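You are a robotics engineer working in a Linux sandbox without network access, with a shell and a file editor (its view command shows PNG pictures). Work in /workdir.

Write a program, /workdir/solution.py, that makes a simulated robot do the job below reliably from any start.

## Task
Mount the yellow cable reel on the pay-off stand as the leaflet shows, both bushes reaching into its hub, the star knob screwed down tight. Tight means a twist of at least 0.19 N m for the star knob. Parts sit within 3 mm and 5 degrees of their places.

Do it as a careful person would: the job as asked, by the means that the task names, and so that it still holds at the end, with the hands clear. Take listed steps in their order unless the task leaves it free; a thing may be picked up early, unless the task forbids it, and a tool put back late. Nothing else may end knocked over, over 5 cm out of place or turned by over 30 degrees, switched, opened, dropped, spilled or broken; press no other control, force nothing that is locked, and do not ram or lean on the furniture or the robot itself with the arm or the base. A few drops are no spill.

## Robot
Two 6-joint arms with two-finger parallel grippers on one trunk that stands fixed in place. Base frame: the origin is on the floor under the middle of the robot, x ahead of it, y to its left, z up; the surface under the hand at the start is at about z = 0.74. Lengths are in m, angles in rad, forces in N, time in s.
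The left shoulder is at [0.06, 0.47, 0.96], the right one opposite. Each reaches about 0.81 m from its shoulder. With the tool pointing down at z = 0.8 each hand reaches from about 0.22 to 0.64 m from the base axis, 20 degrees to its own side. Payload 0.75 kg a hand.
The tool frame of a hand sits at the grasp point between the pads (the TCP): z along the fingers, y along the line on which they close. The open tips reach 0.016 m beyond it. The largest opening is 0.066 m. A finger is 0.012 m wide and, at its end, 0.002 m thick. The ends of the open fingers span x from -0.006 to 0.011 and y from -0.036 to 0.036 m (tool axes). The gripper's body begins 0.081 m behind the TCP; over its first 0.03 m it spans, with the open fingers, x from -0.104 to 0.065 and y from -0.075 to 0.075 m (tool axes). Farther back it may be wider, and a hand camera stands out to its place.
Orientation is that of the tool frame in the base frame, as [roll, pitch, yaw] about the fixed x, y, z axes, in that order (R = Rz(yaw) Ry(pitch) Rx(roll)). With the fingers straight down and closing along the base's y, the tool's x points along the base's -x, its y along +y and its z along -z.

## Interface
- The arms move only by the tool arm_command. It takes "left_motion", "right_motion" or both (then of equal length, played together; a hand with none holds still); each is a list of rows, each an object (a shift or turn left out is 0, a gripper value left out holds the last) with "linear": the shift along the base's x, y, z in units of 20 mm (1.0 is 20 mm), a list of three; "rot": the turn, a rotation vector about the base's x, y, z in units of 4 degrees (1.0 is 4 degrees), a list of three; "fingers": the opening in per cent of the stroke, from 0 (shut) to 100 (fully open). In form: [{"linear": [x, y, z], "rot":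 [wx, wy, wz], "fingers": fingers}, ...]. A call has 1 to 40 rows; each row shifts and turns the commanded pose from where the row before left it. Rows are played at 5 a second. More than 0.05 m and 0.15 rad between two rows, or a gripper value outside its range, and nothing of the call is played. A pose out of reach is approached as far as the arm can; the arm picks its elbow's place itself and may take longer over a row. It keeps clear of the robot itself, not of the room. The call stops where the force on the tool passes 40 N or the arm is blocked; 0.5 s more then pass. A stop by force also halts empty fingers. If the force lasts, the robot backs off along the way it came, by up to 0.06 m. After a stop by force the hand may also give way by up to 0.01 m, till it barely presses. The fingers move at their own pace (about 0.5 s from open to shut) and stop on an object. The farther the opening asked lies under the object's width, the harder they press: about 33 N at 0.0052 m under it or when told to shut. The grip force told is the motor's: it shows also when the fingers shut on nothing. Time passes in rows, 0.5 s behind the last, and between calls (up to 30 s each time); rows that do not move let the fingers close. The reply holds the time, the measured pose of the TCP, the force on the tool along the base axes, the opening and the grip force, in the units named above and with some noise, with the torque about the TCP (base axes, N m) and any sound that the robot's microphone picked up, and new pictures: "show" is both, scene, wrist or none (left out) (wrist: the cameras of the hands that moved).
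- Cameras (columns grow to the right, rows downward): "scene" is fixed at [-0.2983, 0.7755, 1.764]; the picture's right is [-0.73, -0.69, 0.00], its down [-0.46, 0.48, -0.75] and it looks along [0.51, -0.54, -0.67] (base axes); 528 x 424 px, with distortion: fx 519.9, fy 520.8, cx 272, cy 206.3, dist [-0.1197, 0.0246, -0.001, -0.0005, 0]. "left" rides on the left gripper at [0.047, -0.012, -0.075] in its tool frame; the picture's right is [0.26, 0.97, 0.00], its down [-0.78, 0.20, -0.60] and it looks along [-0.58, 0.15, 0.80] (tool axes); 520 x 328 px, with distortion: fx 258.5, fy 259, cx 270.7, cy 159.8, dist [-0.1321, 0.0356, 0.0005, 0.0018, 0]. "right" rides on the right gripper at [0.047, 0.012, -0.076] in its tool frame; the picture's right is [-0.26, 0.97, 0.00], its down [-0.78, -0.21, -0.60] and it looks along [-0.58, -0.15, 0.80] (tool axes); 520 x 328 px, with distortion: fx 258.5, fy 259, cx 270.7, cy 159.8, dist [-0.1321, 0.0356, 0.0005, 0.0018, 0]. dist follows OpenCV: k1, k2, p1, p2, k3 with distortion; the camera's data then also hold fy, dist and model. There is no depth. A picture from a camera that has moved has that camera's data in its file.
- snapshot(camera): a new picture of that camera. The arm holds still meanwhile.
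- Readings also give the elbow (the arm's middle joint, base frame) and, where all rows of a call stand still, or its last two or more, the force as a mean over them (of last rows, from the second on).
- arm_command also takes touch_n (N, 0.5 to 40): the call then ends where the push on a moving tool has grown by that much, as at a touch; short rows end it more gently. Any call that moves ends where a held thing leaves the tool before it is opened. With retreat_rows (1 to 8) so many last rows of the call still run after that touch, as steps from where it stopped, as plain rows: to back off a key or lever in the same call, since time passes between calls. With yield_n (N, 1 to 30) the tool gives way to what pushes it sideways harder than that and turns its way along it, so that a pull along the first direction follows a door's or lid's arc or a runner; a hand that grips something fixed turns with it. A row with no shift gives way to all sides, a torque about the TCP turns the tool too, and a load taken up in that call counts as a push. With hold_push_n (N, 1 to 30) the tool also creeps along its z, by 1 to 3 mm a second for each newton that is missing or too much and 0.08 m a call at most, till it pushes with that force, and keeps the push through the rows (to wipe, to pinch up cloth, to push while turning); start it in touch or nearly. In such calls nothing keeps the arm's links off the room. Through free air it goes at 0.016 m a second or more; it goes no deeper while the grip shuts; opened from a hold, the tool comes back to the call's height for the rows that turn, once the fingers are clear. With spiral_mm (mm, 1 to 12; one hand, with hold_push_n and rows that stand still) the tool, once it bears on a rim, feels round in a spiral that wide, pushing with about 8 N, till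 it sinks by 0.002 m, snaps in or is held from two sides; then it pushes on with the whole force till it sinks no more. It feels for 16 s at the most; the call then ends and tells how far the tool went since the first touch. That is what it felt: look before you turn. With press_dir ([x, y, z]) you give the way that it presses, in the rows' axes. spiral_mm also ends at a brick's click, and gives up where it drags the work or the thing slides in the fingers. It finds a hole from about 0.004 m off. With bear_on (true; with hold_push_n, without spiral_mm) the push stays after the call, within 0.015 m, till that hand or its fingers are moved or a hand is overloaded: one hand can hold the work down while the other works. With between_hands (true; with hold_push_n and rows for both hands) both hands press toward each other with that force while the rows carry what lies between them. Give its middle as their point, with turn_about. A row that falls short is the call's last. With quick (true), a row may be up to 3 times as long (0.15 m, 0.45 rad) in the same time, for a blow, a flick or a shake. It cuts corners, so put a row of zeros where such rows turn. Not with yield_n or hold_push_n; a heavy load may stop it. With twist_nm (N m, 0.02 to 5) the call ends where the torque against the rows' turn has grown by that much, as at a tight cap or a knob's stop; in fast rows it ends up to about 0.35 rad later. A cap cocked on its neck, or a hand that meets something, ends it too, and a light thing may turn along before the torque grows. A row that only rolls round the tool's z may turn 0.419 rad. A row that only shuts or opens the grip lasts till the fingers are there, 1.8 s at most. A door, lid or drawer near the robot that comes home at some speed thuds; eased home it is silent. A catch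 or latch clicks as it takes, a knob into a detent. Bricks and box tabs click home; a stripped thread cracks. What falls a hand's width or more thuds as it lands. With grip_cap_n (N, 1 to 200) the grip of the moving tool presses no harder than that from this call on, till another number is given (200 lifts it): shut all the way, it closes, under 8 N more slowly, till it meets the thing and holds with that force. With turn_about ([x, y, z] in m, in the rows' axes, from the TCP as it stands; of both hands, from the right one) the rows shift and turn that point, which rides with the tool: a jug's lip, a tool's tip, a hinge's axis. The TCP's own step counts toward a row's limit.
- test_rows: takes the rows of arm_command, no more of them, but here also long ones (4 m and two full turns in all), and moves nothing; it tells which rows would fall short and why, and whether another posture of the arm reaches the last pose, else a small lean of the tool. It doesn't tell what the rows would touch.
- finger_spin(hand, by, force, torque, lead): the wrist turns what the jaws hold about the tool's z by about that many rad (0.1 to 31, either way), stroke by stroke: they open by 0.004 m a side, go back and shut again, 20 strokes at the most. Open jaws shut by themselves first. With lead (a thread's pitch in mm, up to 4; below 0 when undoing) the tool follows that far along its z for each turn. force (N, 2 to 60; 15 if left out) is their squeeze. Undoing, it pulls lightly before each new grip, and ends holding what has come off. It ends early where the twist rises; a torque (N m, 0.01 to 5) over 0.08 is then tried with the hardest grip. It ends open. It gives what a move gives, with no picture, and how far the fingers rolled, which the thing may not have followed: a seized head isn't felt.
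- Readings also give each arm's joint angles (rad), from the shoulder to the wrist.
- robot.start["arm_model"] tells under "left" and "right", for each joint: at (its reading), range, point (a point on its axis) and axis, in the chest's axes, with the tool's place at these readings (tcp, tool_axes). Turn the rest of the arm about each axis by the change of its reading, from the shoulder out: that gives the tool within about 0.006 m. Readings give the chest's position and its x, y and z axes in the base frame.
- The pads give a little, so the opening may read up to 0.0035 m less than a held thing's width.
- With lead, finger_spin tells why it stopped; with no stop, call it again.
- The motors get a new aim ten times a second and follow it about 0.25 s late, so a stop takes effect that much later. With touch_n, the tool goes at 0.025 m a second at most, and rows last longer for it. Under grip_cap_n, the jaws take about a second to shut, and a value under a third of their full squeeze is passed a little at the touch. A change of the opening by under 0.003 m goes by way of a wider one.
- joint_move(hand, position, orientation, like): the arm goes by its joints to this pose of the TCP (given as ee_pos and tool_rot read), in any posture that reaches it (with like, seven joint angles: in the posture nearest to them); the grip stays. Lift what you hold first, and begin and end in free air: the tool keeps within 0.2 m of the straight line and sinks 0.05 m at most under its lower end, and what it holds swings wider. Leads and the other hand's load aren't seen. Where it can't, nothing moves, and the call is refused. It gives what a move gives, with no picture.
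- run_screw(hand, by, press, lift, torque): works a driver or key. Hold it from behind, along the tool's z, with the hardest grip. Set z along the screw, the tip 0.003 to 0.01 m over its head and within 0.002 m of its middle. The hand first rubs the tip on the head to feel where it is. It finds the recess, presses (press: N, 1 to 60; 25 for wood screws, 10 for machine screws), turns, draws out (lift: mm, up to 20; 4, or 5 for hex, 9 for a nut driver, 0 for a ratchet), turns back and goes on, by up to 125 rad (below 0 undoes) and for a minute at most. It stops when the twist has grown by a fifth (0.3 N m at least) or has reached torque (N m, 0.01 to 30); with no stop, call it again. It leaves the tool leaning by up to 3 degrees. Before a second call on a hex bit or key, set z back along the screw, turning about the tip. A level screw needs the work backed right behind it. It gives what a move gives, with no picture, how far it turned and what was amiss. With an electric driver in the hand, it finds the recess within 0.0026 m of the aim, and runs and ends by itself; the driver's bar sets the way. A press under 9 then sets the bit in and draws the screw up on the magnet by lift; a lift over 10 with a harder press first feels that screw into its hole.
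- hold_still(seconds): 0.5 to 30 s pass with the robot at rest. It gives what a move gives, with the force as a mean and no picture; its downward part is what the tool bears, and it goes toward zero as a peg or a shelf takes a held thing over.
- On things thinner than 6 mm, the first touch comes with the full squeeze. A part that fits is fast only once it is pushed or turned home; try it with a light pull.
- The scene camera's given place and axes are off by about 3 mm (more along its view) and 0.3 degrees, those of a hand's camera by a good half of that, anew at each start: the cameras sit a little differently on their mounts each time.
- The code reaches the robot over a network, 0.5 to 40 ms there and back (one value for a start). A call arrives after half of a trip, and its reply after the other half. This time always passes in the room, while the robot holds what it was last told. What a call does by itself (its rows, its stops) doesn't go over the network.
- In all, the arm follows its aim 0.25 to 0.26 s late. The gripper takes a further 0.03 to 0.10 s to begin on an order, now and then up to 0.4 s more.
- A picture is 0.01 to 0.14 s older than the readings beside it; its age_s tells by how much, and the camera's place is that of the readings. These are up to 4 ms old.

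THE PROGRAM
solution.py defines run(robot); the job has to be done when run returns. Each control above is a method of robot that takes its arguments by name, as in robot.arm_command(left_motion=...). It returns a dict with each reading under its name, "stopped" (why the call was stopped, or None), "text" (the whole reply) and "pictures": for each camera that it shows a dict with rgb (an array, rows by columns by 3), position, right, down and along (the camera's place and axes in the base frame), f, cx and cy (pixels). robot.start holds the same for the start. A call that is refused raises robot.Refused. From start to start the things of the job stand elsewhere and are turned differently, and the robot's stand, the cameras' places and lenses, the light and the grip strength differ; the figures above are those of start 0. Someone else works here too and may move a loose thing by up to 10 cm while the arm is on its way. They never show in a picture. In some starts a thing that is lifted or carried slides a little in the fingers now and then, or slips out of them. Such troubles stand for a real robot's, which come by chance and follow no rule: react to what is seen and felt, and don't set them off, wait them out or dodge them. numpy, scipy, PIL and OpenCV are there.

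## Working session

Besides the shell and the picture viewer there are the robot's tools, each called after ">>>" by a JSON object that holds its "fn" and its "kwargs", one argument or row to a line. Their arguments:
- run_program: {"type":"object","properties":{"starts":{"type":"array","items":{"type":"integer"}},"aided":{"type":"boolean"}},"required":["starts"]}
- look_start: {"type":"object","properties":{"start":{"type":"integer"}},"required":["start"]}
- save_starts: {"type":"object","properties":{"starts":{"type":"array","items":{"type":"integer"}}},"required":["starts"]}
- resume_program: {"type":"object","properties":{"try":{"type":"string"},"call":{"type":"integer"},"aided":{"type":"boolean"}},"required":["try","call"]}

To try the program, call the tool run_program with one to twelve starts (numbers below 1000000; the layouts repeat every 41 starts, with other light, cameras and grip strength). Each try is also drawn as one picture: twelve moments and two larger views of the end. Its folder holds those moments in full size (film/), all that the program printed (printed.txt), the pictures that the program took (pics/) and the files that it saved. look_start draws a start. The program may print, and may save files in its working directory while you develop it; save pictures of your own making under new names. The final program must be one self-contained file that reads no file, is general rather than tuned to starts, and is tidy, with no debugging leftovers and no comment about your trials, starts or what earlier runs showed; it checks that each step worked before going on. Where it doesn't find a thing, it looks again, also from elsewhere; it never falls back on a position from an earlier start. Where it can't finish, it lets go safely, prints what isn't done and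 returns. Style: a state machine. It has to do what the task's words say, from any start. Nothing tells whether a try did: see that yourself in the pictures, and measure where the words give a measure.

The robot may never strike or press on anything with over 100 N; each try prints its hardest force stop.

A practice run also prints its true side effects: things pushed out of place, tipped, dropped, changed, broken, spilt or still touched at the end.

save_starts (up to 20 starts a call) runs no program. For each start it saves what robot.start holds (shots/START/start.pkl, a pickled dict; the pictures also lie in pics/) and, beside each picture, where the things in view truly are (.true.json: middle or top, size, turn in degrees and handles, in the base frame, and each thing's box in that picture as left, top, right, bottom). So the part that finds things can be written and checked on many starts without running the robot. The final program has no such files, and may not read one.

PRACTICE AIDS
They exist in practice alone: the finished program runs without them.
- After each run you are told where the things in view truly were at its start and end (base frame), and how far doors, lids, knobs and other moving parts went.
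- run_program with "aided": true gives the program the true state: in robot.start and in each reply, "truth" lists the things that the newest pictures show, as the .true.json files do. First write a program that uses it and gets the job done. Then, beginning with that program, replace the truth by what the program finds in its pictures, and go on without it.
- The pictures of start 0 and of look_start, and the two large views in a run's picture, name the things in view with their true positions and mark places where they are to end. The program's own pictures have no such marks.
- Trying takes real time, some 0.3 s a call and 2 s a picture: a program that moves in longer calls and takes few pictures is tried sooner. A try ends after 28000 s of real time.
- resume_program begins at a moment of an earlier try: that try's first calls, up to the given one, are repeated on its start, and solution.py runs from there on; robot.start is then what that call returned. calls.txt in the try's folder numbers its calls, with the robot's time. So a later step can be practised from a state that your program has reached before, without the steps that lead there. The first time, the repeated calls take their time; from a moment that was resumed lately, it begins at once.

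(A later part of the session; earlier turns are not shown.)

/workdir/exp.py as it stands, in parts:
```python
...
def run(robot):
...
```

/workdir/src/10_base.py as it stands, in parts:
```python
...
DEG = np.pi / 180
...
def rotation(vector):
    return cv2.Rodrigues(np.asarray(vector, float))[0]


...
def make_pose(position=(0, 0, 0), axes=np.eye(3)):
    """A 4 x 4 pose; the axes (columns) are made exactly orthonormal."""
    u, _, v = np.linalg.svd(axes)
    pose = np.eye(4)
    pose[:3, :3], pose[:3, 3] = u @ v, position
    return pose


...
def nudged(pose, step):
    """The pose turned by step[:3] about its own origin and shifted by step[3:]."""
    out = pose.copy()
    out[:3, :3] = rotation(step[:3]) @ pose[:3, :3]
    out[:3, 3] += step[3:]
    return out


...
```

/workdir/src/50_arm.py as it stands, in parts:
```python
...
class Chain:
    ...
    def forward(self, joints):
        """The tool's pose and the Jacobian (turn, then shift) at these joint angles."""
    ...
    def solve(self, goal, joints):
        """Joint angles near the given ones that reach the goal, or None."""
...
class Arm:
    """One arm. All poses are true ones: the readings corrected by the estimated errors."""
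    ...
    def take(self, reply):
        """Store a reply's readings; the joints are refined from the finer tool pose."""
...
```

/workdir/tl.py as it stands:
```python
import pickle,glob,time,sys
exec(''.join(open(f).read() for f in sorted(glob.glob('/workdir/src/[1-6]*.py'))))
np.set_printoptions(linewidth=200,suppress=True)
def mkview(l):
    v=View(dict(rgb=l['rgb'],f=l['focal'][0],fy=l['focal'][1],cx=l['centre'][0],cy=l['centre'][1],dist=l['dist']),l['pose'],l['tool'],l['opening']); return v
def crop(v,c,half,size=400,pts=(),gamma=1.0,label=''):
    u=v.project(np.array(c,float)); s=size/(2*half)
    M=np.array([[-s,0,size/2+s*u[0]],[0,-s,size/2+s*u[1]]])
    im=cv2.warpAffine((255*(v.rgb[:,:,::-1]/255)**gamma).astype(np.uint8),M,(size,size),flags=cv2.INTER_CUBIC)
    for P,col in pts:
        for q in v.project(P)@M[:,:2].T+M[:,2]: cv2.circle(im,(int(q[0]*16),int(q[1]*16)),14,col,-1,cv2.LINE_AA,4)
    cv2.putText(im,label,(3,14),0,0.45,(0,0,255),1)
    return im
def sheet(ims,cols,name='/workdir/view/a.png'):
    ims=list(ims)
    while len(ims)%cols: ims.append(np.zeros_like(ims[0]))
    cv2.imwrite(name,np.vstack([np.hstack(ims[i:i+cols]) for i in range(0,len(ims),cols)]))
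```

View /workdir/view/a.png

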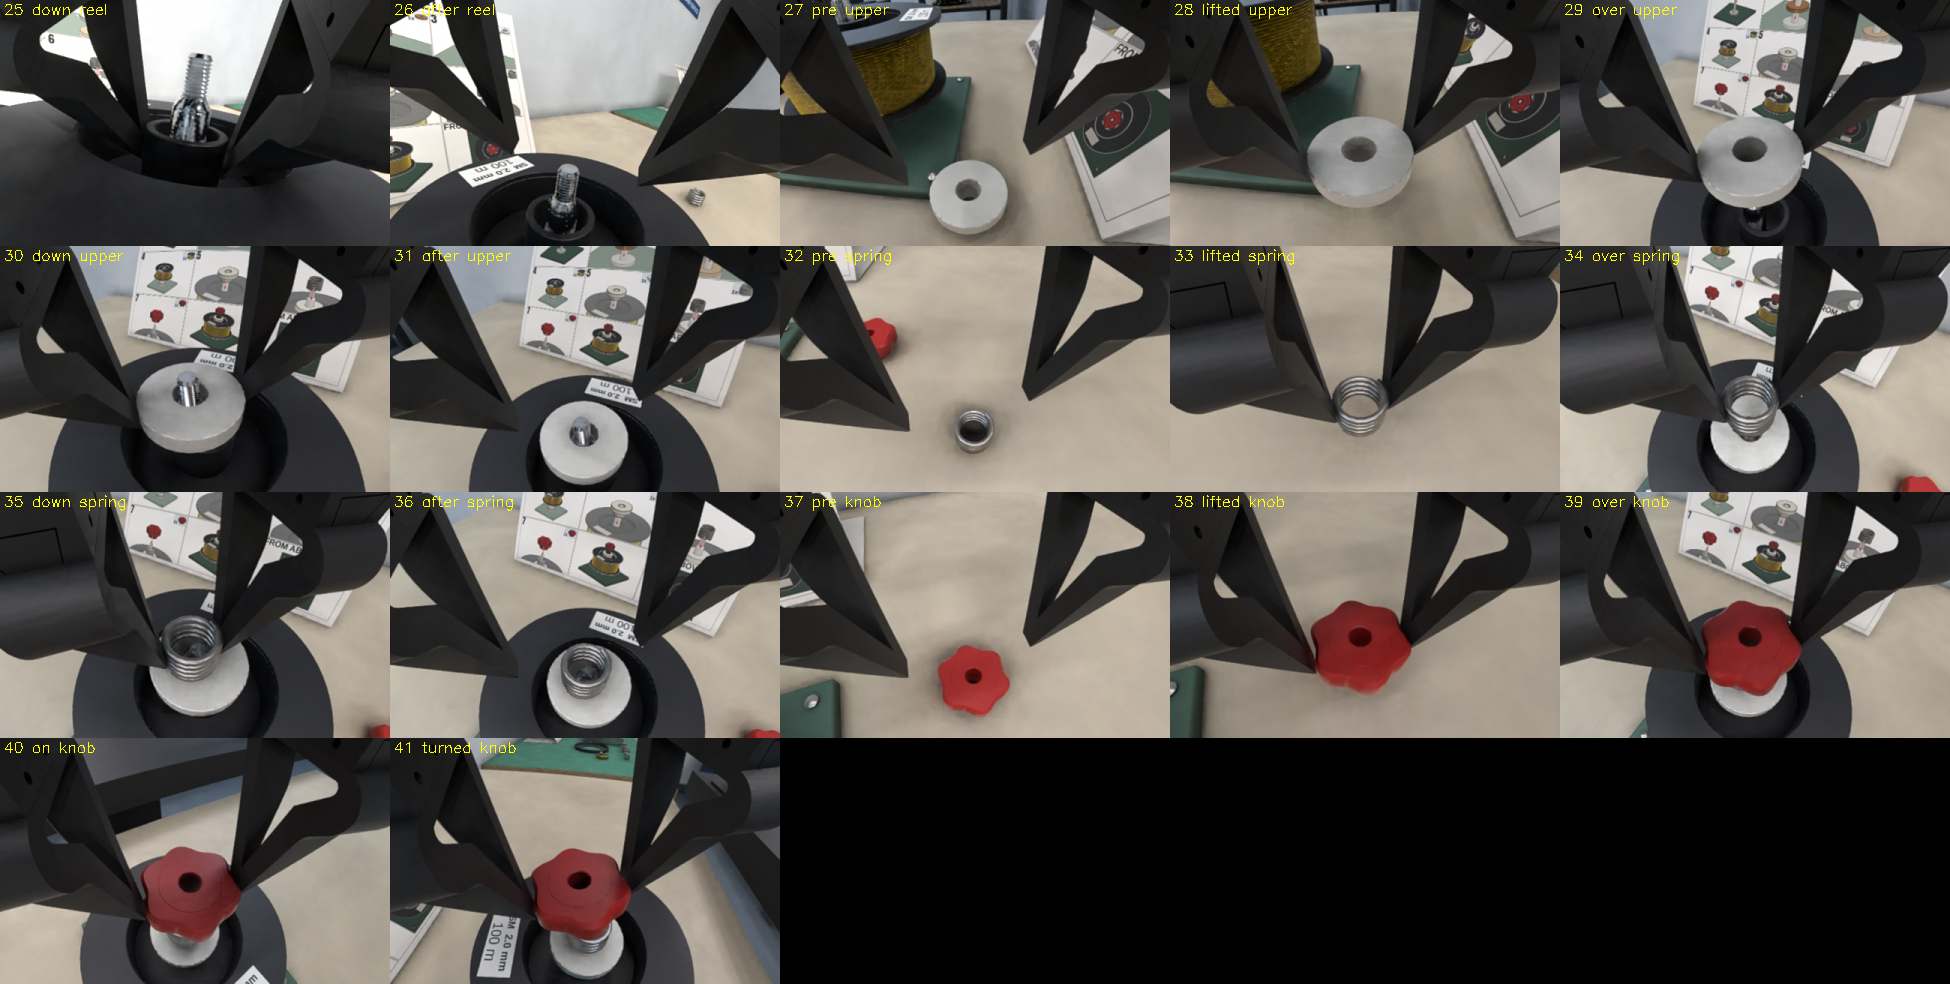

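```bash
cd /workdir && cat > fr3.py <<'E'
from tl import *
D=pickle.load(open(sys.argv[1]+'/log.pkl','rb')); s=int(sys.argv[1].split('start')[1].strip('/'))
class Rb: start=pickle.load(open(f'shots/{s}/start.pkl','rb'))
REC={}
for side in('left','right'):
    a=Arm(Rb,side); cmd=a.chain.forward(a.joints)[0]; rec=[]
    for i,(k,kw,x) in enumerate(D['calls']):
        if k!='arm_command': continue
        rows=kw.get(side+'_motion'); q0=a.joints; a.take(x)
        if not rows: continue
        for r in rows: cmd=nudged(cmd,np.r_[np.array(r.get('rot',[0,0,0]))*4*DEG,np.array(r.get('linear',[0,0,0]))*.02])
        if x['stopped'] or 'hold_push_n' in kw: break
        T,J=a.chain.forward(a.joints); qc=a.chain.solve(cmd,a.joints)
        tau=J.T@np.r_[a.torque,a.force]
        rec.append((i+1,a.joints,a.joints-q0,qc-a.joints if qc is not None else np.full(6,np.nan),tau,sum(not r for r in rows),a.opening))
    REC[side]=rec
    if len(sys.argv)>2 and sys.argv[2]==side:
      for r in rec[int(sys.argv[3]):int(sys.argv[4])]: print('%3d'%r[0],'q',np.degrees(r[1][1:3]).round(0),'dq',' '.join('%6.2f'%v for v in np.degrees(r[2])),'| lag',' '.join('%5.2f'%v for v in np.degrees(r[3])),'| tau',' '.join('%5.2f'%v for v in r[4]),r[5])
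E
python fr3.py runs/013_start16 right 0 80
```

```text
  1 q [-21. 123.] dq -50.09 -19.78  50.89   0.87 -31.37 -49.97 | lag  0.86  0.84  0.62 -0.62 -1.06  0.87 | tau  0.22 -0.51 -1.11  0.14 -0.17  0.00 0
 15 q [  1. 106.] dq  45.51  21.83 -17.24  -1.30 -15.44   1.17 | lag  0.57  0.75 -1.38 -0.98  0.04  0.50 | tau -0.15  0.12  1.62  0.03  1.15  0.05 0
 16 q [  1. 106.] dq  -0.02   0.24  -0.39  -0.03   0.08  -0.46 | lag  0.59  0.50 -0.99 -0.94 -0.04  0.96 | tau -0.03  0.48  2.04 -0.02  1.07  0.02 1
 17 q [24. 78.] dq   5.86  23.50 -28.23   4.81  13.68  44.55 | lag  0.11  1.06 -2.15 -0.01  1.14  0.37 | tau -0.20  0.29  2.02 -0.14  1.32 -0.01 0
 18 q [25. 77.] dq   0.04   0.21  -0.26   0.08   0.13   0.03 | lag  0.07  0.85 -1.88 -0.09  1.01  0.34 | tau  0.35  0.64  2.19  0.02  1.31 -0.06 1
 19 q [26. 73.] dq -13.31   1.65  -4.02   2.31   3.74 -82.99 | lag  0.33 -0.07 -0.33 -0.93 -0.72  0.11 | tau -0.13  0.74  2.21 -0.24  1.38 -0.03 0
 20 q [26. 73.] dq  -0.01   0.05  -0.07   0.04   0.08  -0.13 | lag  0.33 -0.12 -0.26 -0.97 -0.80  0.24 | tau  0.16  0.41  1.77 -0.09  1.17 -0.00 1
 21 q [49. 32.] dq   7.18  22.70 -41.25  -2.96  33.02  40.89 | lag  0.28  1.10 -3.03 -0.66  1.21  0.27 | tau  0.14  1.11  2.11 -0.03  1.90  0.02 0
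 22 q [49. 31.] dq   0.01   0.26  -0.94   0.01   0.40   0.04 | lag  0.27  0.84 -2.09 -0.67  0.81  0.23 | tau  0.27  1.52  2.61  0.02  2.26 -0.03 1
 23 q [ -0. 119.] dq  -0.24 -49.25  87.67   0.31 -79.16   1.98 | lag  0.05 -0.66  0.27 -1.17 -0.77  0.73 | tau  0.38  0.35 -1.47  0.10 -0.88 -0.02 0
 24 q [ -0. 119.] dq   0.01  -0.02   0.12   0.00  -0.09   0.01 | lag  0.04 -0.64  0.16 -1.17 -0.68  0.73 | tau  0.00  0.44 -1.61  0.03 -0.92 -0.00 1
 25 q [28. 76.] dq  -0.44  27.69 -42.94   0.84  40.53  -1.86 | lag  0.20  0.68 -1.74 -0.68  0.79  0.21 | tau  0.29  0.71  2.05  0.04  1.21  0.01 0
 26 q [28. 76.] dq  -0.01   0.08  -0.21  -0.00   0.13   0.01 | lag  0.21  0.60 -1.53 -0.67  0.66  0.20 | tau  0.17  0.77  2.28 -0.10  1.36 -0.01 1
 27 q [-22. 122.] dq -43.88 -49.74  46.19  -0.10   2.98   0.81 | lag  0.79 -0.24  0.46 -0.81 -0.42  0.80 | tau  0.06 -0.16 -1.57  0.10 -1.04 -0.04 0
 28 q [21. 88.] dq  56.65  42.87 -34.08  -4.89 -10.14  52.85 | lag  0.00  0.84 -2.01 -0.36  0.88  0.13 | tau  0.12  0.24  1.83  0.07  1.10 -0.03 0
 29 q [30. 98.] dq   0.11   9.34   9.78  -0.66 -20.68   1.87 | lag  0.11  1.26 -1.60 -0.12  0.91  0.25 | tau  0.15 -1.31 -1.04  0.10 -0.14  0.03 0
 30 q [30. 98.] dq   0.00   0.06   0.01  -0.00  -0.07   0.00 | lag  0.11  1.20 -1.61 -0.12  0.98  0.25 | tau -0.25 -1.35 -1.17 -0.09 -0.20 -0.00 1
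 31 q [34. 96.] dq  -0.55   3.71  -1.71   0.20  -1.50  -0.13 | lag -0.11  0.92 -2.12  0.34  0.61 -0.25 | tau  0.11  0.67  2.37 -0.00  1.45 -0.04 0
 32 q [34. 96.] dq   0.01   0.02   0.50  -0.60  -0.34   0.02 | lag -0.11 -0.75 -1.04  0.32  0.54 -0.42 | tau -0.03  0.11 -2.19  0.01 -1.35  0.03 1
 33 q [34. 97.] dq  -0.04  -0.21   0.18   1.01  -0.38  -0.44 | lag -0.06 -0.80 -1.19  0.36  0.85 -0.09 | tau  0.40  0.23 -1.85  0.07 -1.17 -0.04 1
 34 q [36. 96.] dq   0.03   2.71  -0.15  -1.19  -3.04   1.25 | lag -0.04  0.88 -1.97  0.20  0.92 -0.25 | tau -0.07 -0.03  1.39 -0.04  1.00 -0.02 1
 35 q [37. 97.] dq  -0.01   0.17   0.62   0.66   0.35  -0.83 | lag -0.01  1.07 -1.39  0.45  1.25 -0.29 | tau  0.10 -1.00 -1.07  0.06 -0.51  0.00 1
 36 q [37. 96.] dq   0.12   0.33  -0.68  -0.43  -0.46   0.17 | lag -0.10  1.00 -2.28  0.05  0.83  0.24 | tau -0.21  0.25  1.69 -0.00  1.13  0.03 1
 37 q [37. 96.] dq   0.03   0.20  -0.30  -0.18  -0.09   0.67 | lag -0.13  0.80 -1.98  0.24  0.92 -0.43 | tau  0.03  0.54  2.28  0.07  1.19  0.04 2
 38 q [34. 96.] dq  -0.08  -3.63  -0.20   0.85   4.29  -1.14 | lag -0.05 -0.61 -2.09  0.29  1.17 -0.17 | tau  0.07  1.99  1.14 -0.00 -0.00 -0.02 0
 39 q [34. 96.] dq   0.00  -0.00  -0.07   0.00   0.07   0.00 | lag -0.06 -0.61 -2.02  0.29  1.09 -0.18 | tau  0.18  1.81  1.03  0.03 -0.02 -0.00 1
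 40 q [21. 87.] dq  -0.04 -12.70  -8.91   1.11  21.56  -1.95 | lag -0.03 -0.42 -2.05  0.29  0.92 -0.22 | tau -0.09  1.41  0.74 -0.07 -0.19  0.01 0
 41 q [39. 57.] dq -12.61  18.20 -30.12   5.60  10.72 -52.98 | lag  0.22  0.99 -2.68 -0.67  1.19  0.13 | tau  0.32  1.22  2.75 -0.10  1.89 -0.01 0
 42 q [39. 58.] dq   0.77   0.11   1.01  -1.91  -1.48   0.10 | lag  0.22 -1.04 -1.14 -0.79  0.49  0.73 | tau -0.34 -1.40 -3.62  0.06 -2.57 -0.00 1
 43 q [39. 58.] dq  -0.00  -0.00  -0.01  -0.00   0.02   0.00 | lag  0.22 -1.03 -1.13 -0.79  0.48  0.73 | tau -0.53 -0.65 -2.97 -0.07 -2.35 -0.01 1
 44 q [39. 59.] dq  -0.51  -0.46   0.92   1.15  -0.87   0.48 | lag  0.14 -1.37 -0.66 -0.66  0.16  0.37 | tau -0.43 -0.79 -2.85 -0.01 -2.16  0.04 1
 45 q [38. 59.] dq   0.08  -0.50   0.75  -0.64  -0.50  -0.62 | lag  0.44 -1.20 -0.93 -0.96  0.34  0.12 | tau -0.34 -0.43 -2.73  0.01 -2.18  0.01 1
 46 q [38. 59.] dq   0.17  -0.17  -0.26   0.50   0.39   0.09 | lag  0.35  0.52 -1.99 -0.68  0.74  0.65 | tau  0.20  0.48  2.22 -0.08  1.70 -0.04 1
 47 q [38. 59.] dq  -0.05   0.17  -0.23  -0.60  -0.73   0.31 | lag  0.07  0.70 -1.77 -0.93  0.66  0.44 | tau -0.29 -0.42 -0.14 -0.04  0.15 -0.00 1
 48 q [38. 60.] dq  -0.05   0.00   0.99   0.35   0.73  -0.17 | lag  0.07  0.83 -1.47 -0.38  1.04  0.02 | tau -0.09 -0.88 -1.00 -0.04 -0.53 -0.01 1
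 49 q [39. 58.] dq   0.01   0.61  -1.79   0.08  -0.04   0.09 | lag  0.06  0.48 -1.63 -0.51  0.32 -0.09 | tau  0.17  1.25  2.75 -0.09  1.94 -0.00 1
 50 q [39. 59.] dq  -0.01   0.00   1.09  -0.29   0.06  -0.44 | lag  0.06 -1.35 -0.70 -0.78  0.12  0.22 | tau -0.76 -1.00 -3.20 -0.09 -2.33  0.02 1
 51 q [38. 59.] dq   0.01  -0.53  -0.06   0.27  -0.59   0.69 | lag  0.06 -1.17 -1.91 -0.34  0.54  0.30 | tau -0.11  1.18  0.50 -0.10 -0.09 -0.01 1
 52 q [38. 61.] dq  -0.13   0.20   2.03  -0.03  -1.86  -0.85 | lag  0.17  0.48 -0.73 -0.94  0.21  0.35 | tau  0.21 -1.96 -1.37  0.18 -0.21  0.03 2
 53 q [39. 63.] dq   0.02   0.99   1.85  -0.13  -2.78   0.62 | lag  0.39  0.64 -1.08 -0.89  0.42  0.62 | tau -0.72 -1.33 -0.90 -0.24 -0.08 -0.01 2
 54 q [40. 64.] dq   0.08   1.01   0.91   0.16  -1.77  -0.52 | lag  0.41  0.64 -0.95 -0.70  0.14  0.60 | tau -0.01 -0.83 -0.75 -0.06 -0.17 -0.03 2
 55 q [42. 65.] dq   0.04   1.19   1.13  -0.29  -2.35   0.52 | lag  0.38  0.44 -0.78 -1.07  0.08  0.84 | tau -0.56 -1.39 -1.05 -0.10 -0.18  0.03 2
 56 q [43. 67.] dq  -0.09   0.90   1.85   0.52  -3.05  -0.33 | lag  0.45  0.77 -1.10 -0.82  0.26  0.61 | tau -0.39 -1.03 -0.77 -0.13 -0.12 -0.00 2
 57 q [45. 67.] dq   0.15   2.29   0.42  -0.62  -2.11   0.15 | lag  0.36  0.47 -0.89 -1.06 -0.04  0.98 | tau  0.30 -0.57  0.11  0.13  0.42  0.03 2
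 58 q [45. 68.] dq  -0.04  -0.09   0.61   0.29  -1.07   0.08 | lag  0.19 -0.85 -1.42 -0.48  0.52  0.48 | tau -0.40 -0.01 -2.31 -0.09 -1.71 -0.01 2
 59 q [45. 68.] dq  -0.01  -0.02   0.02   0.00  -0.00  -0.01 | lag  0.20 -0.82 -1.44 -0.48  0.52  0.48 | tau -0.10 -0.31 -2.46  0.04 -1.78  0.00 1
 60 q [45. 68.] dq  -0.03  -0.02   0.03   0.24  -0.37  -0.13 | lag  0.23 -0.81 -1.47 -0.72  0.89  0.61 | tau -0.02 -0.49 -2.63  0.03 -1.82 -0.01 2
 61 q [40. 56.] dq  -0.03  -4.96 -11.64  -0.10  17.21   0.21 | lag  0.25 -1.74 -0.93 -0.54  0.20  0.33 | tau -0.46  1.26  0.53 -0.14 -0.23 -0.03 0
 62 q [40. 56.] dq  -0.01  -0.16   0.13  -0.00  -0.08  -0.02 | lag  0.26 -1.57 -1.05 -0.54  0.27  0.35 | tau  0.03  2.03  1.23 -0.05  0.05 -0.00 2
 63 q [40. 56.] dq   0.00   0.03  -0.11  -0.00   0.08   0.01 | lag  0.26 -1.60 -0.94 -0.54  0.19  0.34 | tau  0.27  1.21  0.44  0.07 -0.28 -0.01 1
 64 q [-24. 122.] dq -43.78 -63.30  65.74  -1.03   1.19   0.78 | lag  0.42  0.45 -0.02 -0.59 -0.21  0.28 | tau  0.10 -0.25 -1.54  0.18 -0.95 -0.00 0
 66 q [13. 99.] dq  39.09  36.91 -23.00   1.42 -11.23 -31.30 | lag  0.51  0.46 -1.38 -1.00  0.26  0.55 | tau -0.25  0.39  1.92 -0.29  1.06 -0.04 0
 67 q [ 24. 107.] dq   0.56  10.28   8.03  -1.68 -19.19   1.28 | lag  0.53  0.31  0.23 -1.20 -0.94  1.17 | tau -0.11 -1.26 -1.30  0.06 -0.25  0.03 0
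 68 q [ 23. 107.] dq   0.00  -0.01   0.13   0.01  -0.24  -0.01 | lag  0.53  0.33  0.10 -1.21 -0.70  1.18 | tau -0.13 -1.16 -1.05  0.08 -0.12  0.04 1
 69 q [ 26. 109.] dq  -0.26   2.48   1.47   1.45  -4.16  -1.18 | lag  0.48  0.41 -0.20 -1.43 -0.39  1.61 | tau  0.25 -0.93 -0.68  0.12  0.01  0.01 0
 70 q [ 26. 108.] dq   0.25   0.21  -0.50  -1.21   0.48   1.26 | lag  0.64  0.37 -1.13 -1.48  0.08  1.41 | tau  0.02  0.54  2.17  0.02  1.06  0.03 1
 71 q [ 29. 109.] dq   0.18   3.23   0.63   0.59  -3.97  -0.42 | lag  0.41  0.43 -0.22 -1.14 -0.45  1.05 | tau -0.16 -1.37 -1.04 -0.06 -0.11 -0.02 1
 72 q [ 30. 108.] dq  -0.42   0.21  -0.48  -0.13   0.47  -0.64 | lag  0.46  0.39 -1.00 -1.64 -0.25  1.52 | tau  0.01  0.39  1.79  0.04  0.87  0.06 1
 73 q [ 30. 109.] dq   0.26  -0.05   0.34  -0.18  -0.46   0.78 | lag  0.62 -1.01 -0.06 -1.53 -0.75  1.75 | tau -0.02  0.16 -1.95  0.06 -1.12  0.01 1
 74 q [ 30. 109.] dq   0.09  -0.05   0.07   0.04  -0.08   0.17 | lag  0.53 -0.96 -0.13 -1.56 -0.67  1.58 | tau  0.18 -1.25 -2.38  0.18 -1.00  0.04 2
 75 q [ 26. 108.] dq  -0.05  -3.75  -0.90  -0.05   4.83  -0.05 | lag  0.58 -1.26 -0.73 -1.35 -0.40  1.40 | tau -0.30  2.03  1.13 -0.22 -0.10 -0.03 0
 76 q [ 26. 108.] dq   0.01  -0.01  -0.06  -0.00   0.08  -0.10 | lag  0.56 -1.25 -0.66 -1.34 -0.48  1.50 | tau  0.26  1.67  1.01 -0.01 -0.03 -0.03 1
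 77 q [12. 98.] dq   0.18 -13.80  -9.85  -0.20  23.37   0.24 | lag  0.37 -1.32 -0.30 -0.73 -0.50  0.54 | tau -0.04  1.70  1.18 -0.10 -0.07  0.00 0
 78 q [44. 46.] dq   4.45  32.08 -51.81  -0.11  21.05  29.60 | lag  0.26  0.47 -1.77 -0.61  0.76  0.34 | tau  0.64  0.80  2.54  0.15  2.18 -0.02 0
 79 q [44. 47.] dq  -0.30   0.30   0.73   0.11  -1.02  -0.32 | lag  0.05  0.16 -1.29 -0.46  0.72  0.11 | tau  0.60 -0.43 -0.45  0.18 -0.23  0.02 1
 80 q [44. 47.] dq  -0.06  -0.00   0.02   0.18   0.09   0.06 | lag  0.11  0.16 -1.30 -0.63  0.64  0.05 | tau  0.17  0.65  1.50  0.00  1.13  0.01 1
 81 q [44. 47.] dq  -0.07  -0.43   0.12   0.37  -0.33  -0.11 | lag  0.14 -1.40 -0.92 -0.72  0.25  0.15 | tau  0.29 -0.74 -2.84  0.19 -2.52  0.00 1
 82 q [44. 50.] dq  -0.11  -0.22   3.05  -0.59  -3.32  -0.12 | lag  0.29 -1.38 -0.67 -0.79  0.32  0.75 | tau -0.09 -0.69 -2.70  0.10 -2.29 -0.01 2
 83 q [44. 53.] dq   0.06   0.13   2.74   0.89  -2.72   0.32 | lag  0.48  0.28 -1.00 -0.62  0.56  0.65 | tau -0.04 -1.49 -1.66  0.00 -0.76 -0.02 2
 84 q [44. 55.] dq   0.19   0.47   2.05  -0.78  -2.57  -0.32 | lag  0.36  0.77 -1.76 -0.77  1.06  0.41 | tau  0.48  0.81  1.91  0.16  1.28  0.01 2
 85 q [46. 55.] dq  -0.18   1.48   0.11   0.57  -1.14   0.43 | lag  0.20  0.55 -1.17 -0.39  0.47  0.60 | tau -0.65 -1.31 -0.87 -0.22 -0.07 -0.00 2
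 86 q [47. 58.] dq   0.10   1.03   2.83  -0.35  -4.11  -0.33 | lag  0.17  0.44 -1.62 -0.77  1.06  0.28 | tau -0.10 -1.16 -1.66  0.13 -0.90  0.05 2
 87 q [48. 58.] dq  -0.10   1.53   0.16   0.36  -1.21   0.17 | lag  0.25  0.23 -1.01 -0.40  0.20  0.23 | tau -0.18  0.15  1.30 -0.16  1.20 -0.02 2
 88 q [49. 59.] dq   0.14   0.30   1.45  -0.41  -2.45  -0.22 | lag  0.34  0.60 -1.35 -0.73  0.44  0.15 | tau -0.31 -1.63 -0.92 -0.04  0.03  0.00 2
 89 q [49. 59.] dq   0.00   0.02   0.02   0.00  -0.04  -0.00 | lag  0.34  0.57 -1.37 -0.73  0.48  0.15 | tau -0.41 -1.43 -0.92 -0.01 -0.07  0.02 1
 90 q [49. 60.] dq  -0.01   0.05   0.16   0.06  -0.38  -0.23 | lag  0.35  0.52 -1.53 -0.79  0.86  0.38 | tau -0.71 -3.87 -2.99 -0.13 -0.86  0.03 2
 91 q [45. 47.] dq   0.16  -3.75 -12.92  -0.12  16.71   0.17 | lag  0.19 -1.39 -1.74 -0.60  1.09  0.09 | tau  0.41  1.80  0.70  0.10 -0.38  0.05 0
 92 q [45. 46.] dq  -0.05  -0.02  -0.64   0.23   0.65  -0.00 | lag  0.23 -1.37 -1.10 -0.83  0.44  0.09 | tau -0.35  1.82  1.07 -0.19  0.01  0.03 2
 93 q [45. 46.] dq  -0.01   0.02  -0.10  -0.00   0.07  -0.00 | lag  0.24 -1.39 -1.00 -0.83  0.37  0.09 | tau  0.26  1.60  0.92 -0.00 -0.01  0.01 1
 94 q [-23. 122.] dq -44.40 -68.18  76.10  -0.20  -9.41   0.43 | lag  0.49  0.31  0.13 -0.65 -0.08  0.49 | tau  0.17 -0.45 -1.73  0.24 -0.99  0.02 0
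```

```bash
cd /workdir && cat > fr4.py <<'E'
from tl import *
from scipy.optimize import least_squares
def records(run,side):
    D=pickle.load(open(run+'/log.pkl','rb')); s=int(run.split('start')[1].strip('/'))
    class Rb: start=pickle.load(open(f'shots/{s%41}/start.pkl','rb'))
    a=Arm(Rb,side); cmd=a.chain.forward(a.joints)[0]; rec=[]
    for i,(k,kw,x) in enumerate(D['calls']):
        if k!='arm_command': continue
        rows=kw.get(side+'_motion'); q0=a.joints; a.take(x)
        if not rows: continue
        for r in rows: cmd=nudged(cmd,np.r_[np.array(r.get('rot',[0,0,0]))*4*DEG,np.array(r.get('linear',[0,0,0]))*.02])
        if x['stopped'] or 'hold_push_n' in kw: break
        rec.append(dict(i=i+1,q=a.joints,dq=a.joints-q0,cmd=cmd,rest=sum(not r for r in rows),n=len(rows),op=a.opening))
    return a,rec
def lags(a,rec,off):
    out=[]
    for r in rec:
        c=r['cmd']@make_pose((0,0,0),rotation(off[:3])); c[:3,3]+=off[3:]
        q=a.chain.solve(c,r['q']); out.append(np.degrees(q-r['q']) if q is not None else np.zeros(6))
    return np.array(out)
if __name__=='__main__':
  side=sys.argv[2]; a,rec=records(sys.argv[1],side)
  dq=np.degrees([r['dq'] for r in rec]); ok=np.abs(dq)>.4
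  def res(x):
    L=lags(a,rec,np.r_[x[:3],0,0,0]); return np.hstack([(L[:,j]-np.sign(dq[:,j])*x[3+k])[ok[:,j]] for k,j in enumerate((3,5))]+[(L[:,4]-np.sign(dq[:,4])*x[5]-x[6])[ok[:,4]]])
  x=least_squares(res,np.zeros(7),diff_step=1e-4,loss='soft_l1',f_scale=.1,x_scale=[.01]*3+[1]*4).x; print(np.degrees(x[:3]),x[3:],res(x).std())
  L=lags(a,rec,np.r_[x[:3],0,0,0])
  for r,l,d in list(zip(rec,L,dq))[int(sys.argv[3]):int(sys.argv[4])]: print('%3d'%r['i'],np.degrees(r['q'][1:3]).round(0),' | '.join('%6.2f %5.2f'%(u,v) for u,v in zip(d,l)),r['n'],r['rest'])
E
python fr4.py runs/013_start16 right 12 50; python fr4.py runs/013_start16 left 14 50
```

```text
[-0.73961582 -0.51890526  0.082072  ] [ 0.10356791  0.06892335  0.18398564 -0.4652483 ] 0.2651175273819883
 26 [28. 76.]  -0.01 -0.08 |   0.08  0.21 |  -0.21 -0.84 |  -0.00  0.08 |   0.13 -0.17 |   0.01 -0.21 1 1
 27 [-22. 122.] -43.88  0.20 | -49.74 -0.62 |  46.19  0.82 |  -0.10 -0.07 |   2.98 -0.90 |   0.81  0.14 13 0
 28 [21. 88.]  56.65  0.01 |  42.87  0.27 | -34.08 -1.07 |  -4.89 -0.38 | -10.14 -0.39 |  52.85  0.22 13 0
 29 [30. 98.]   0.11  0.13 |   9.34  0.82 |   9.78 -0.72 |  -0.66 -0.19 | -20.68 -0.43 |   1.87  0.41 4 0
 30 [30. 98.]   0.00  0.13 |   0.06  0.76 |   0.01 -0.73 |  -0.00 -0.19 |  -0.07 -0.36 |   0.00  0.40 1 1
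 31 [34. 96.]  -0.55 -0.09 |   3.71  0.49 |  -1.71 -1.22 |   0.20  0.29 |  -1.50 -0.76 |  -0.13 -0.11 2 0
 32 [34. 96.]   0.01 -0.09 |   0.02 -1.18 |   0.50 -0.15 |  -0.60  0.26 |  -0.34 -0.82 |   0.02 -0.29 2 1
 33 [34. 97.]  -0.04 -0.04 |  -0.21 -1.23 |   0.18 -0.31 |   1.01  0.31 |  -0.38 -0.51 |  -0.44  0.04 2 1
 34 [36. 96.]   0.03 -0.02 |   2.71  0.48 |  -0.15 -1.08 |  -1.19  0.12 |  -3.04 -0.47 |   1.25 -0.09 4 1
 35 [37. 97.]  -0.01  0.00 |   0.17  0.66 |   0.62 -0.50 |   0.66  0.40 |   0.35 -0.13 |  -0.83 -0.16 2 1
 36 [37. 96.]   0.12 -0.09 |   0.33  0.60 |  -0.68 -1.38 |  -0.43 -0.03 |  -0.46 -0.56 |   0.17  0.40 2 1
 37 [37. 96.]   0.03 -0.12 |   0.20  0.40 |  -0.30 -1.09 |  -0.18  0.16 |  -0.09 -0.47 |   0.67 -0.27 3 2
 38 [34. 96.]  -0.08 -0.04 |  -3.63 -1.04 |  -0.20 -1.19 |   0.85  0.25 |   4.29 -0.20 |  -1.14 -0.05 3 0
 39 [34. 96.]   0.00 -0.04 |  -0.00 -1.04 |  -0.07 -1.12 |   0.00  0.25 |   0.07 -0.27 |   0.00 -0.05 1 1
 40 [21. 87.]  -0.04 -0.02 | -12.70 -0.99 |  -8.91 -1.10 |   1.11  0.29 |  21.56 -0.36 |  -1.95 -0.14 5 0
 41 [39. 57.] -12.61 -0.04 |  18.20  0.47 | -30.12 -1.67 |   5.60  0.10 |  10.72  0.18 | -52.98 -0.24 7 0
 42 [39. 58.]   0.77 -0.05 |   0.11 -1.53 |   1.01 -0.18 |  -1.91 -0.02 |  -1.48 -0.51 |   0.10  0.35 2 1
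 43 [39. 58.]  -0.00 -0.05 |  -0.00 -1.53 |  -0.01 -0.17 |  -0.00 -0.02 |   0.02 -0.52 |   0.00  0.35 1 1
 44 [39. 59.]  -0.51 -0.13 |  -0.46 -1.85 |   0.92  0.29 |   1.15  0.12 |  -0.87 -0.83 |   0.48 -0.04 2 1
 45 [38. 59.]   0.08  0.18 |  -0.50 -1.67 |   0.75 -0.01 |  -0.64 -0.17 |  -0.50 -0.63 |  -0.62 -0.29 2 1
 46 [38. 59.]   0.17  0.09 |  -0.17  0.04 |  -0.26 -1.03 |   0.50  0.09 |   0.39 -0.26 |   0.09  0.25 2 1
 47 [38. 59.]  -0.05 -0.20 |   0.17  0.21 |  -0.23 -0.82 |  -0.60 -0.15 |  -0.73 -0.34 |   0.31  0.04 2 1
 48 [38. 60.]  -0.05 -0.20 |   0.00  0.36 |   0.99 -0.55 |   0.35  0.39 |   0.73  0.07 |  -0.17 -0.38 2 1
 49 [39. 58.]   0.01 -0.20 |   0.61 -0.00 |  -1.79 -0.67 |   0.08  0.28 |  -0.04 -0.68 |   0.09 -0.50 2 1
 50 [39. 59.]  -0.01 -0.21 |   0.00 -1.82 |   1.09  0.22 |  -0.29  0.01 |   0.06 -0.85 |  -0.44 -0.18 2 1
 51 [38. 59.]   0.01 -0.20 |  -0.53 -1.66 |  -0.06 -0.95 |   0.27  0.45 |  -0.59 -0.46 |   0.69 -0.11 2 1
 52 [38. 61.]  -0.13 -0.09 |   0.20  0.03 |   2.03  0.16 |  -0.03 -0.15 |  -1.86 -0.75 |  -0.85 -0.08 4 2
 53 [39. 63.]   0.02  0.13 |   0.99  0.19 |   1.85 -0.19 |  -0.13 -0.09 |  -2.78 -0.55 |   0.62  0.16 5 2
 54 [40. 64.]   0.08  0.14 |   1.01  0.21 |   0.91 -0.09 |   0.16  0.12 |  -1.77 -0.82 |  -0.52  0.10 4 2
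 55 [42. 65.]   0.04  0.13 |   1.19  0.02 |   1.13  0.08 |  -0.29 -0.25 |  -2.35 -0.89 |   0.52  0.31 4 2
 56 [43. 67.]  -0.09  0.19 |   0.90  0.37 |   1.85 -0.27 |   0.52  0.03 |  -3.05 -0.70 |  -0.33  0.02 5 2
 57 [45. 67.]   0.15  0.10 |   2.29  0.08 |   0.42 -0.07 |  -0.62 -0.21 |  -2.11 -1.01 |   0.15  0.36 5 2
 58 [45. 68.]  -0.04 -0.07 |  -0.09 -1.23 |   0.61 -0.59 |   0.29  0.41 |  -1.07 -0.45 |   0.08 -0.16 3 2
 59 [45. 68.]  -0.01 -0.06 |  -0.02 -1.20 |   0.02 -0.62 |   0.00  0.40 |  -0.00 -0.45 |  -0.01 -0.15 1 1
 60 [45. 68.]  -0.03 -0.03 |  -0.02 -1.19 |   0.03 -0.65 |   0.24  0.16 |  -0.37 -0.08 |  -0.13 -0.02 3 2
 61 [40. 56.]  -0.03 -0.02 |  -4.96 -2.24 | -11.64  0.06 |  -0.10  0.24 |  17.21 -0.82 |   0.21 -0.06 6 0
 62 [40. 56.]  -0.01 -0.00 |  -0.16 -2.08 |   0.13 -0.06 |  -0.00  0.25 |  -0.08 -0.74 |  -0.02 -0.04 3 2
 63 [40. 56.]   0.00 -0.00 |   0.03 -2.10 |  -0.11  0.04 |  -0.00  0.25 |   0.08 -0.82 |   0.01 -0.05 1 1
[1.21028218 0.17550949 0.0491161 ] [ 0.09438851  0.1167313   0.2243784  -0.71427033] 0.3787105117746522
 97 [ 18. 115.]  -2.11  0.18 |   1.11  1.24 |  13.31 -0.29 |  19.64 -0.08 | -10.92 -1.03 | -23.88  0.20 3 0
 98 [ 18. 116.]  -0.03  0.21 |   0.00  1.24 |   0.24 -0.52 |   0.56 -0.64 |  -0.14 -0.89 |  -0.23  0.43 1 1
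 99 [ 28. 106.]   2.03  0.49 |   9.83  1.13 |  -9.61 -1.44 |  -1.97 -0.83 |  -1.61 -0.77 |   2.82  0.86 4 0
100 [ 28. 106.]   0.30  0.30 |   0.01 -0.39 |   0.21 -0.37 |   0.11  0.34 |  -0.09 -0.71 |   0.76 -0.55 2 1
101 [ 27. 106.]  -0.05 -0.09 |  -0.29 -0.24 |   0.19 -0.54 |   0.87  0.10 |   0.25 -0.36 |  -1.35 -0.22 2 1
102 [ 28. 106.]  -0.21 -0.02 |   0.19  1.12 |  -0.04 -1.20 |  -1.19  0.39 |  -0.35 -0.76 |   1.12 -0.53 2 1
103 [ 28. 106.]  -0.04  0.32 |   0.05 -0.35 |  -0.23 -1.09 |   1.68  0.21 |   0.27 -0.24 |  -1.35 -0.37 2 1
104 [ 31. 107.]   0.24  0.19 |   3.07  1.22 |   0.89 -0.57 |   8.11 -0.16 |  -2.79 -0.38 |  -9.01  0.26 5 1
105 [ 31. 106.]  -0.02 -0.06 |   0.40  1.04 |  -0.94 -1.20 |  -1.47  0.25 |   0.87 -0.21 |   1.56 -0.14 2 1
106 [ 31. 107.]  -0.06 -0.11 |  -0.16 -0.38 |   0.72 -0.45 |   2.41 -0.58 |  -0.61 -0.64 |  -2.09  0.68 2 1
107 [ 31. 107.]  -0.05 -0.06 |  -0.06 -0.32 |  -0.05 -0.41 |  -1.23  0.64 |   0.13 -0.77 |   1.29 -0.61 3 2
108 [ 28. 106.]  -0.13  0.06 |  -2.90 -1.41 |  -0.43 -1.39 |  -9.81 -0.23 |   2.89 -0.31 |  10.18  0.28 3 0
109 [ 28. 106.]   0.00  0.06 |  -0.04 -1.36 |   0.00 -1.40 |  -0.13 -0.10 |  -0.02 -0.29 |   0.04  0.24 1 1
110 [14. 96.]  -0.03  0.10 | -14.08 -1.48 | -10.37 -1.02 | -23.76 -0.19 |  20.82 -0.55 |  27.49 -0.26 5 0
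111 [49. 37.]  31.39  0.09 |  35.47  0.03 | -58.81 -1.70 | -22.65 -0.69 |  17.54 -0.13 |  37.65  0.56 11 0
112 [49. 38.]  -0.22 -0.02 |  -0.02 -1.74 |   1.03 -0.72 |   0.53 -0.03 |  -1.23 -0.50 |   0.92  0.29 2 1
113 [49. 38.]   0.00 -0.02 |   0.00 -1.74 |  -0.04 -0.68 |   0.00 -0.03 |   0.04 -0.54 |  -0.00  0.29 1 1
114 [49. 38.]  -0.06 -0.00 |  -0.09 -2.18 |   0.10  0.14 |   0.55  0.27 |  -0.03 -1.26 |  -0.56 -0.35 2 1
115 [49. 39.]   0.03  0.21 |  -0.16 -2.43 |   1.04 -0.10 |   0.21  0.31 |  -1.00 -0.96 |  -0.39 -0.21 2 1
116 [49. 37.]  -0.04  0.26 |   0.17 -2.68 |  -2.24  0.54 |   0.26  0.03 |   1.56 -1.48 |  -0.11  0.47 2 1
117 [49. 40.]   0.08  0.22 |  -0.31 -2.88 |   3.48  0.23 |  -0.45 -0.31 |  -2.25 -1.14 |   0.26  0.46 2 1
118 [49. 38.]  -0.01  0.20 |   0.19 -2.88 |  -2.62 -0.19 |   0.73 -0.30 |   1.65 -0.97 |   0.01  0.48 3 1
119 [49. 40.]  -0.00  0.16 |  -0.32 -2.99 |   2.42 -0.20 |  -1.15 -0.20 |  -1.43 -0.89 |   0.05  0.38 2 1
120 [49. 37.]   0.02  0.13 |   0.37 -3.03 |  -3.21  0.16 |   0.67  0.31 |   2.00 -1.29 |   0.05  0.01 2 1
121 [49. 40.]  -0.01 -0.03 |  -0.35 -3.80 |   2.91  0.33 |  -0.30  0.06 |  -1.88 -1.27 |  -0.08 -0.07 2 1
122 [49. 42.]  -0.02 -0.04 |  -0.15 -3.88 |   2.08  0.62 |   0.70  0.20 |  -2.19 -1.52 |  -0.03 -0.06 4 2
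123 [49. 45.]   0.01 -0.09 |  -0.21 -2.54 |   3.24  0.87 |  -0.79  0.11 |  -3.16 -1.61 |   0.04 -0.26 4 2
124 [48. 48.]  -0.04 -0.07 |  -0.21 -1.64 |   2.72 -0.11 |   0.91  0.19 |  -2.89 -1.04 |  -0.08 -0.30 5 2
125 [48. 49.]   0.02 -0.11 |   0.05 -0.21 |   1.22 -0.54 |  -0.67 -0.05 |  -2.01 -0.84 |  -0.48 -0.07 5 2
126 [50. 51.]  -0.04 -0.06 |   2.13  0.13 |   1.85 -0.96 |   0.67  0.06 |  -3.14 -0.39 |   0.52  0.16 7 2
127 [52. 52.]  -0.04 -0.01 |   1.81  0.07 |   0.58 -0.77 |  -0.35 -0.40 |  -2.08 -0.48 |  -0.55 -0.10 5 2
128 [53. 52.]  -0.07  0.28 |   0.43  0.76 |   0.79 -0.69 |   0.25 -0.09 |  -1.67 -0.74 |   0.08  0.46 4 2
129 [53. 52.]   0.08  0.33 |   0.25  1.97 |   0.04 -0.39 |  -0.59 -0.20 |  -1.26 -0.79 |   0.80 -0.31 5 2
130 [53. 53.]   0.02  0.32 |  -0.04  2.01 |   0.10 -0.49 |  -0.09 -0.11 |  -0.12 -0.67 |  -0.00 -0.30 1 1
131 [53. 52.]   0.00  0.31 |   0.54  1.47 |  -0.80  0.32 |  -0.26  0.15 |  -0.19 -0.48 |   0.22 -0.52 3 2
132 [51. 46.]   0.10  0.21 |  -2.13 -1.85 |  -5.57 -0.10 |   0.25 -0.23 |   9.63 -0.52 |  -0.57  0.23 4 0
```

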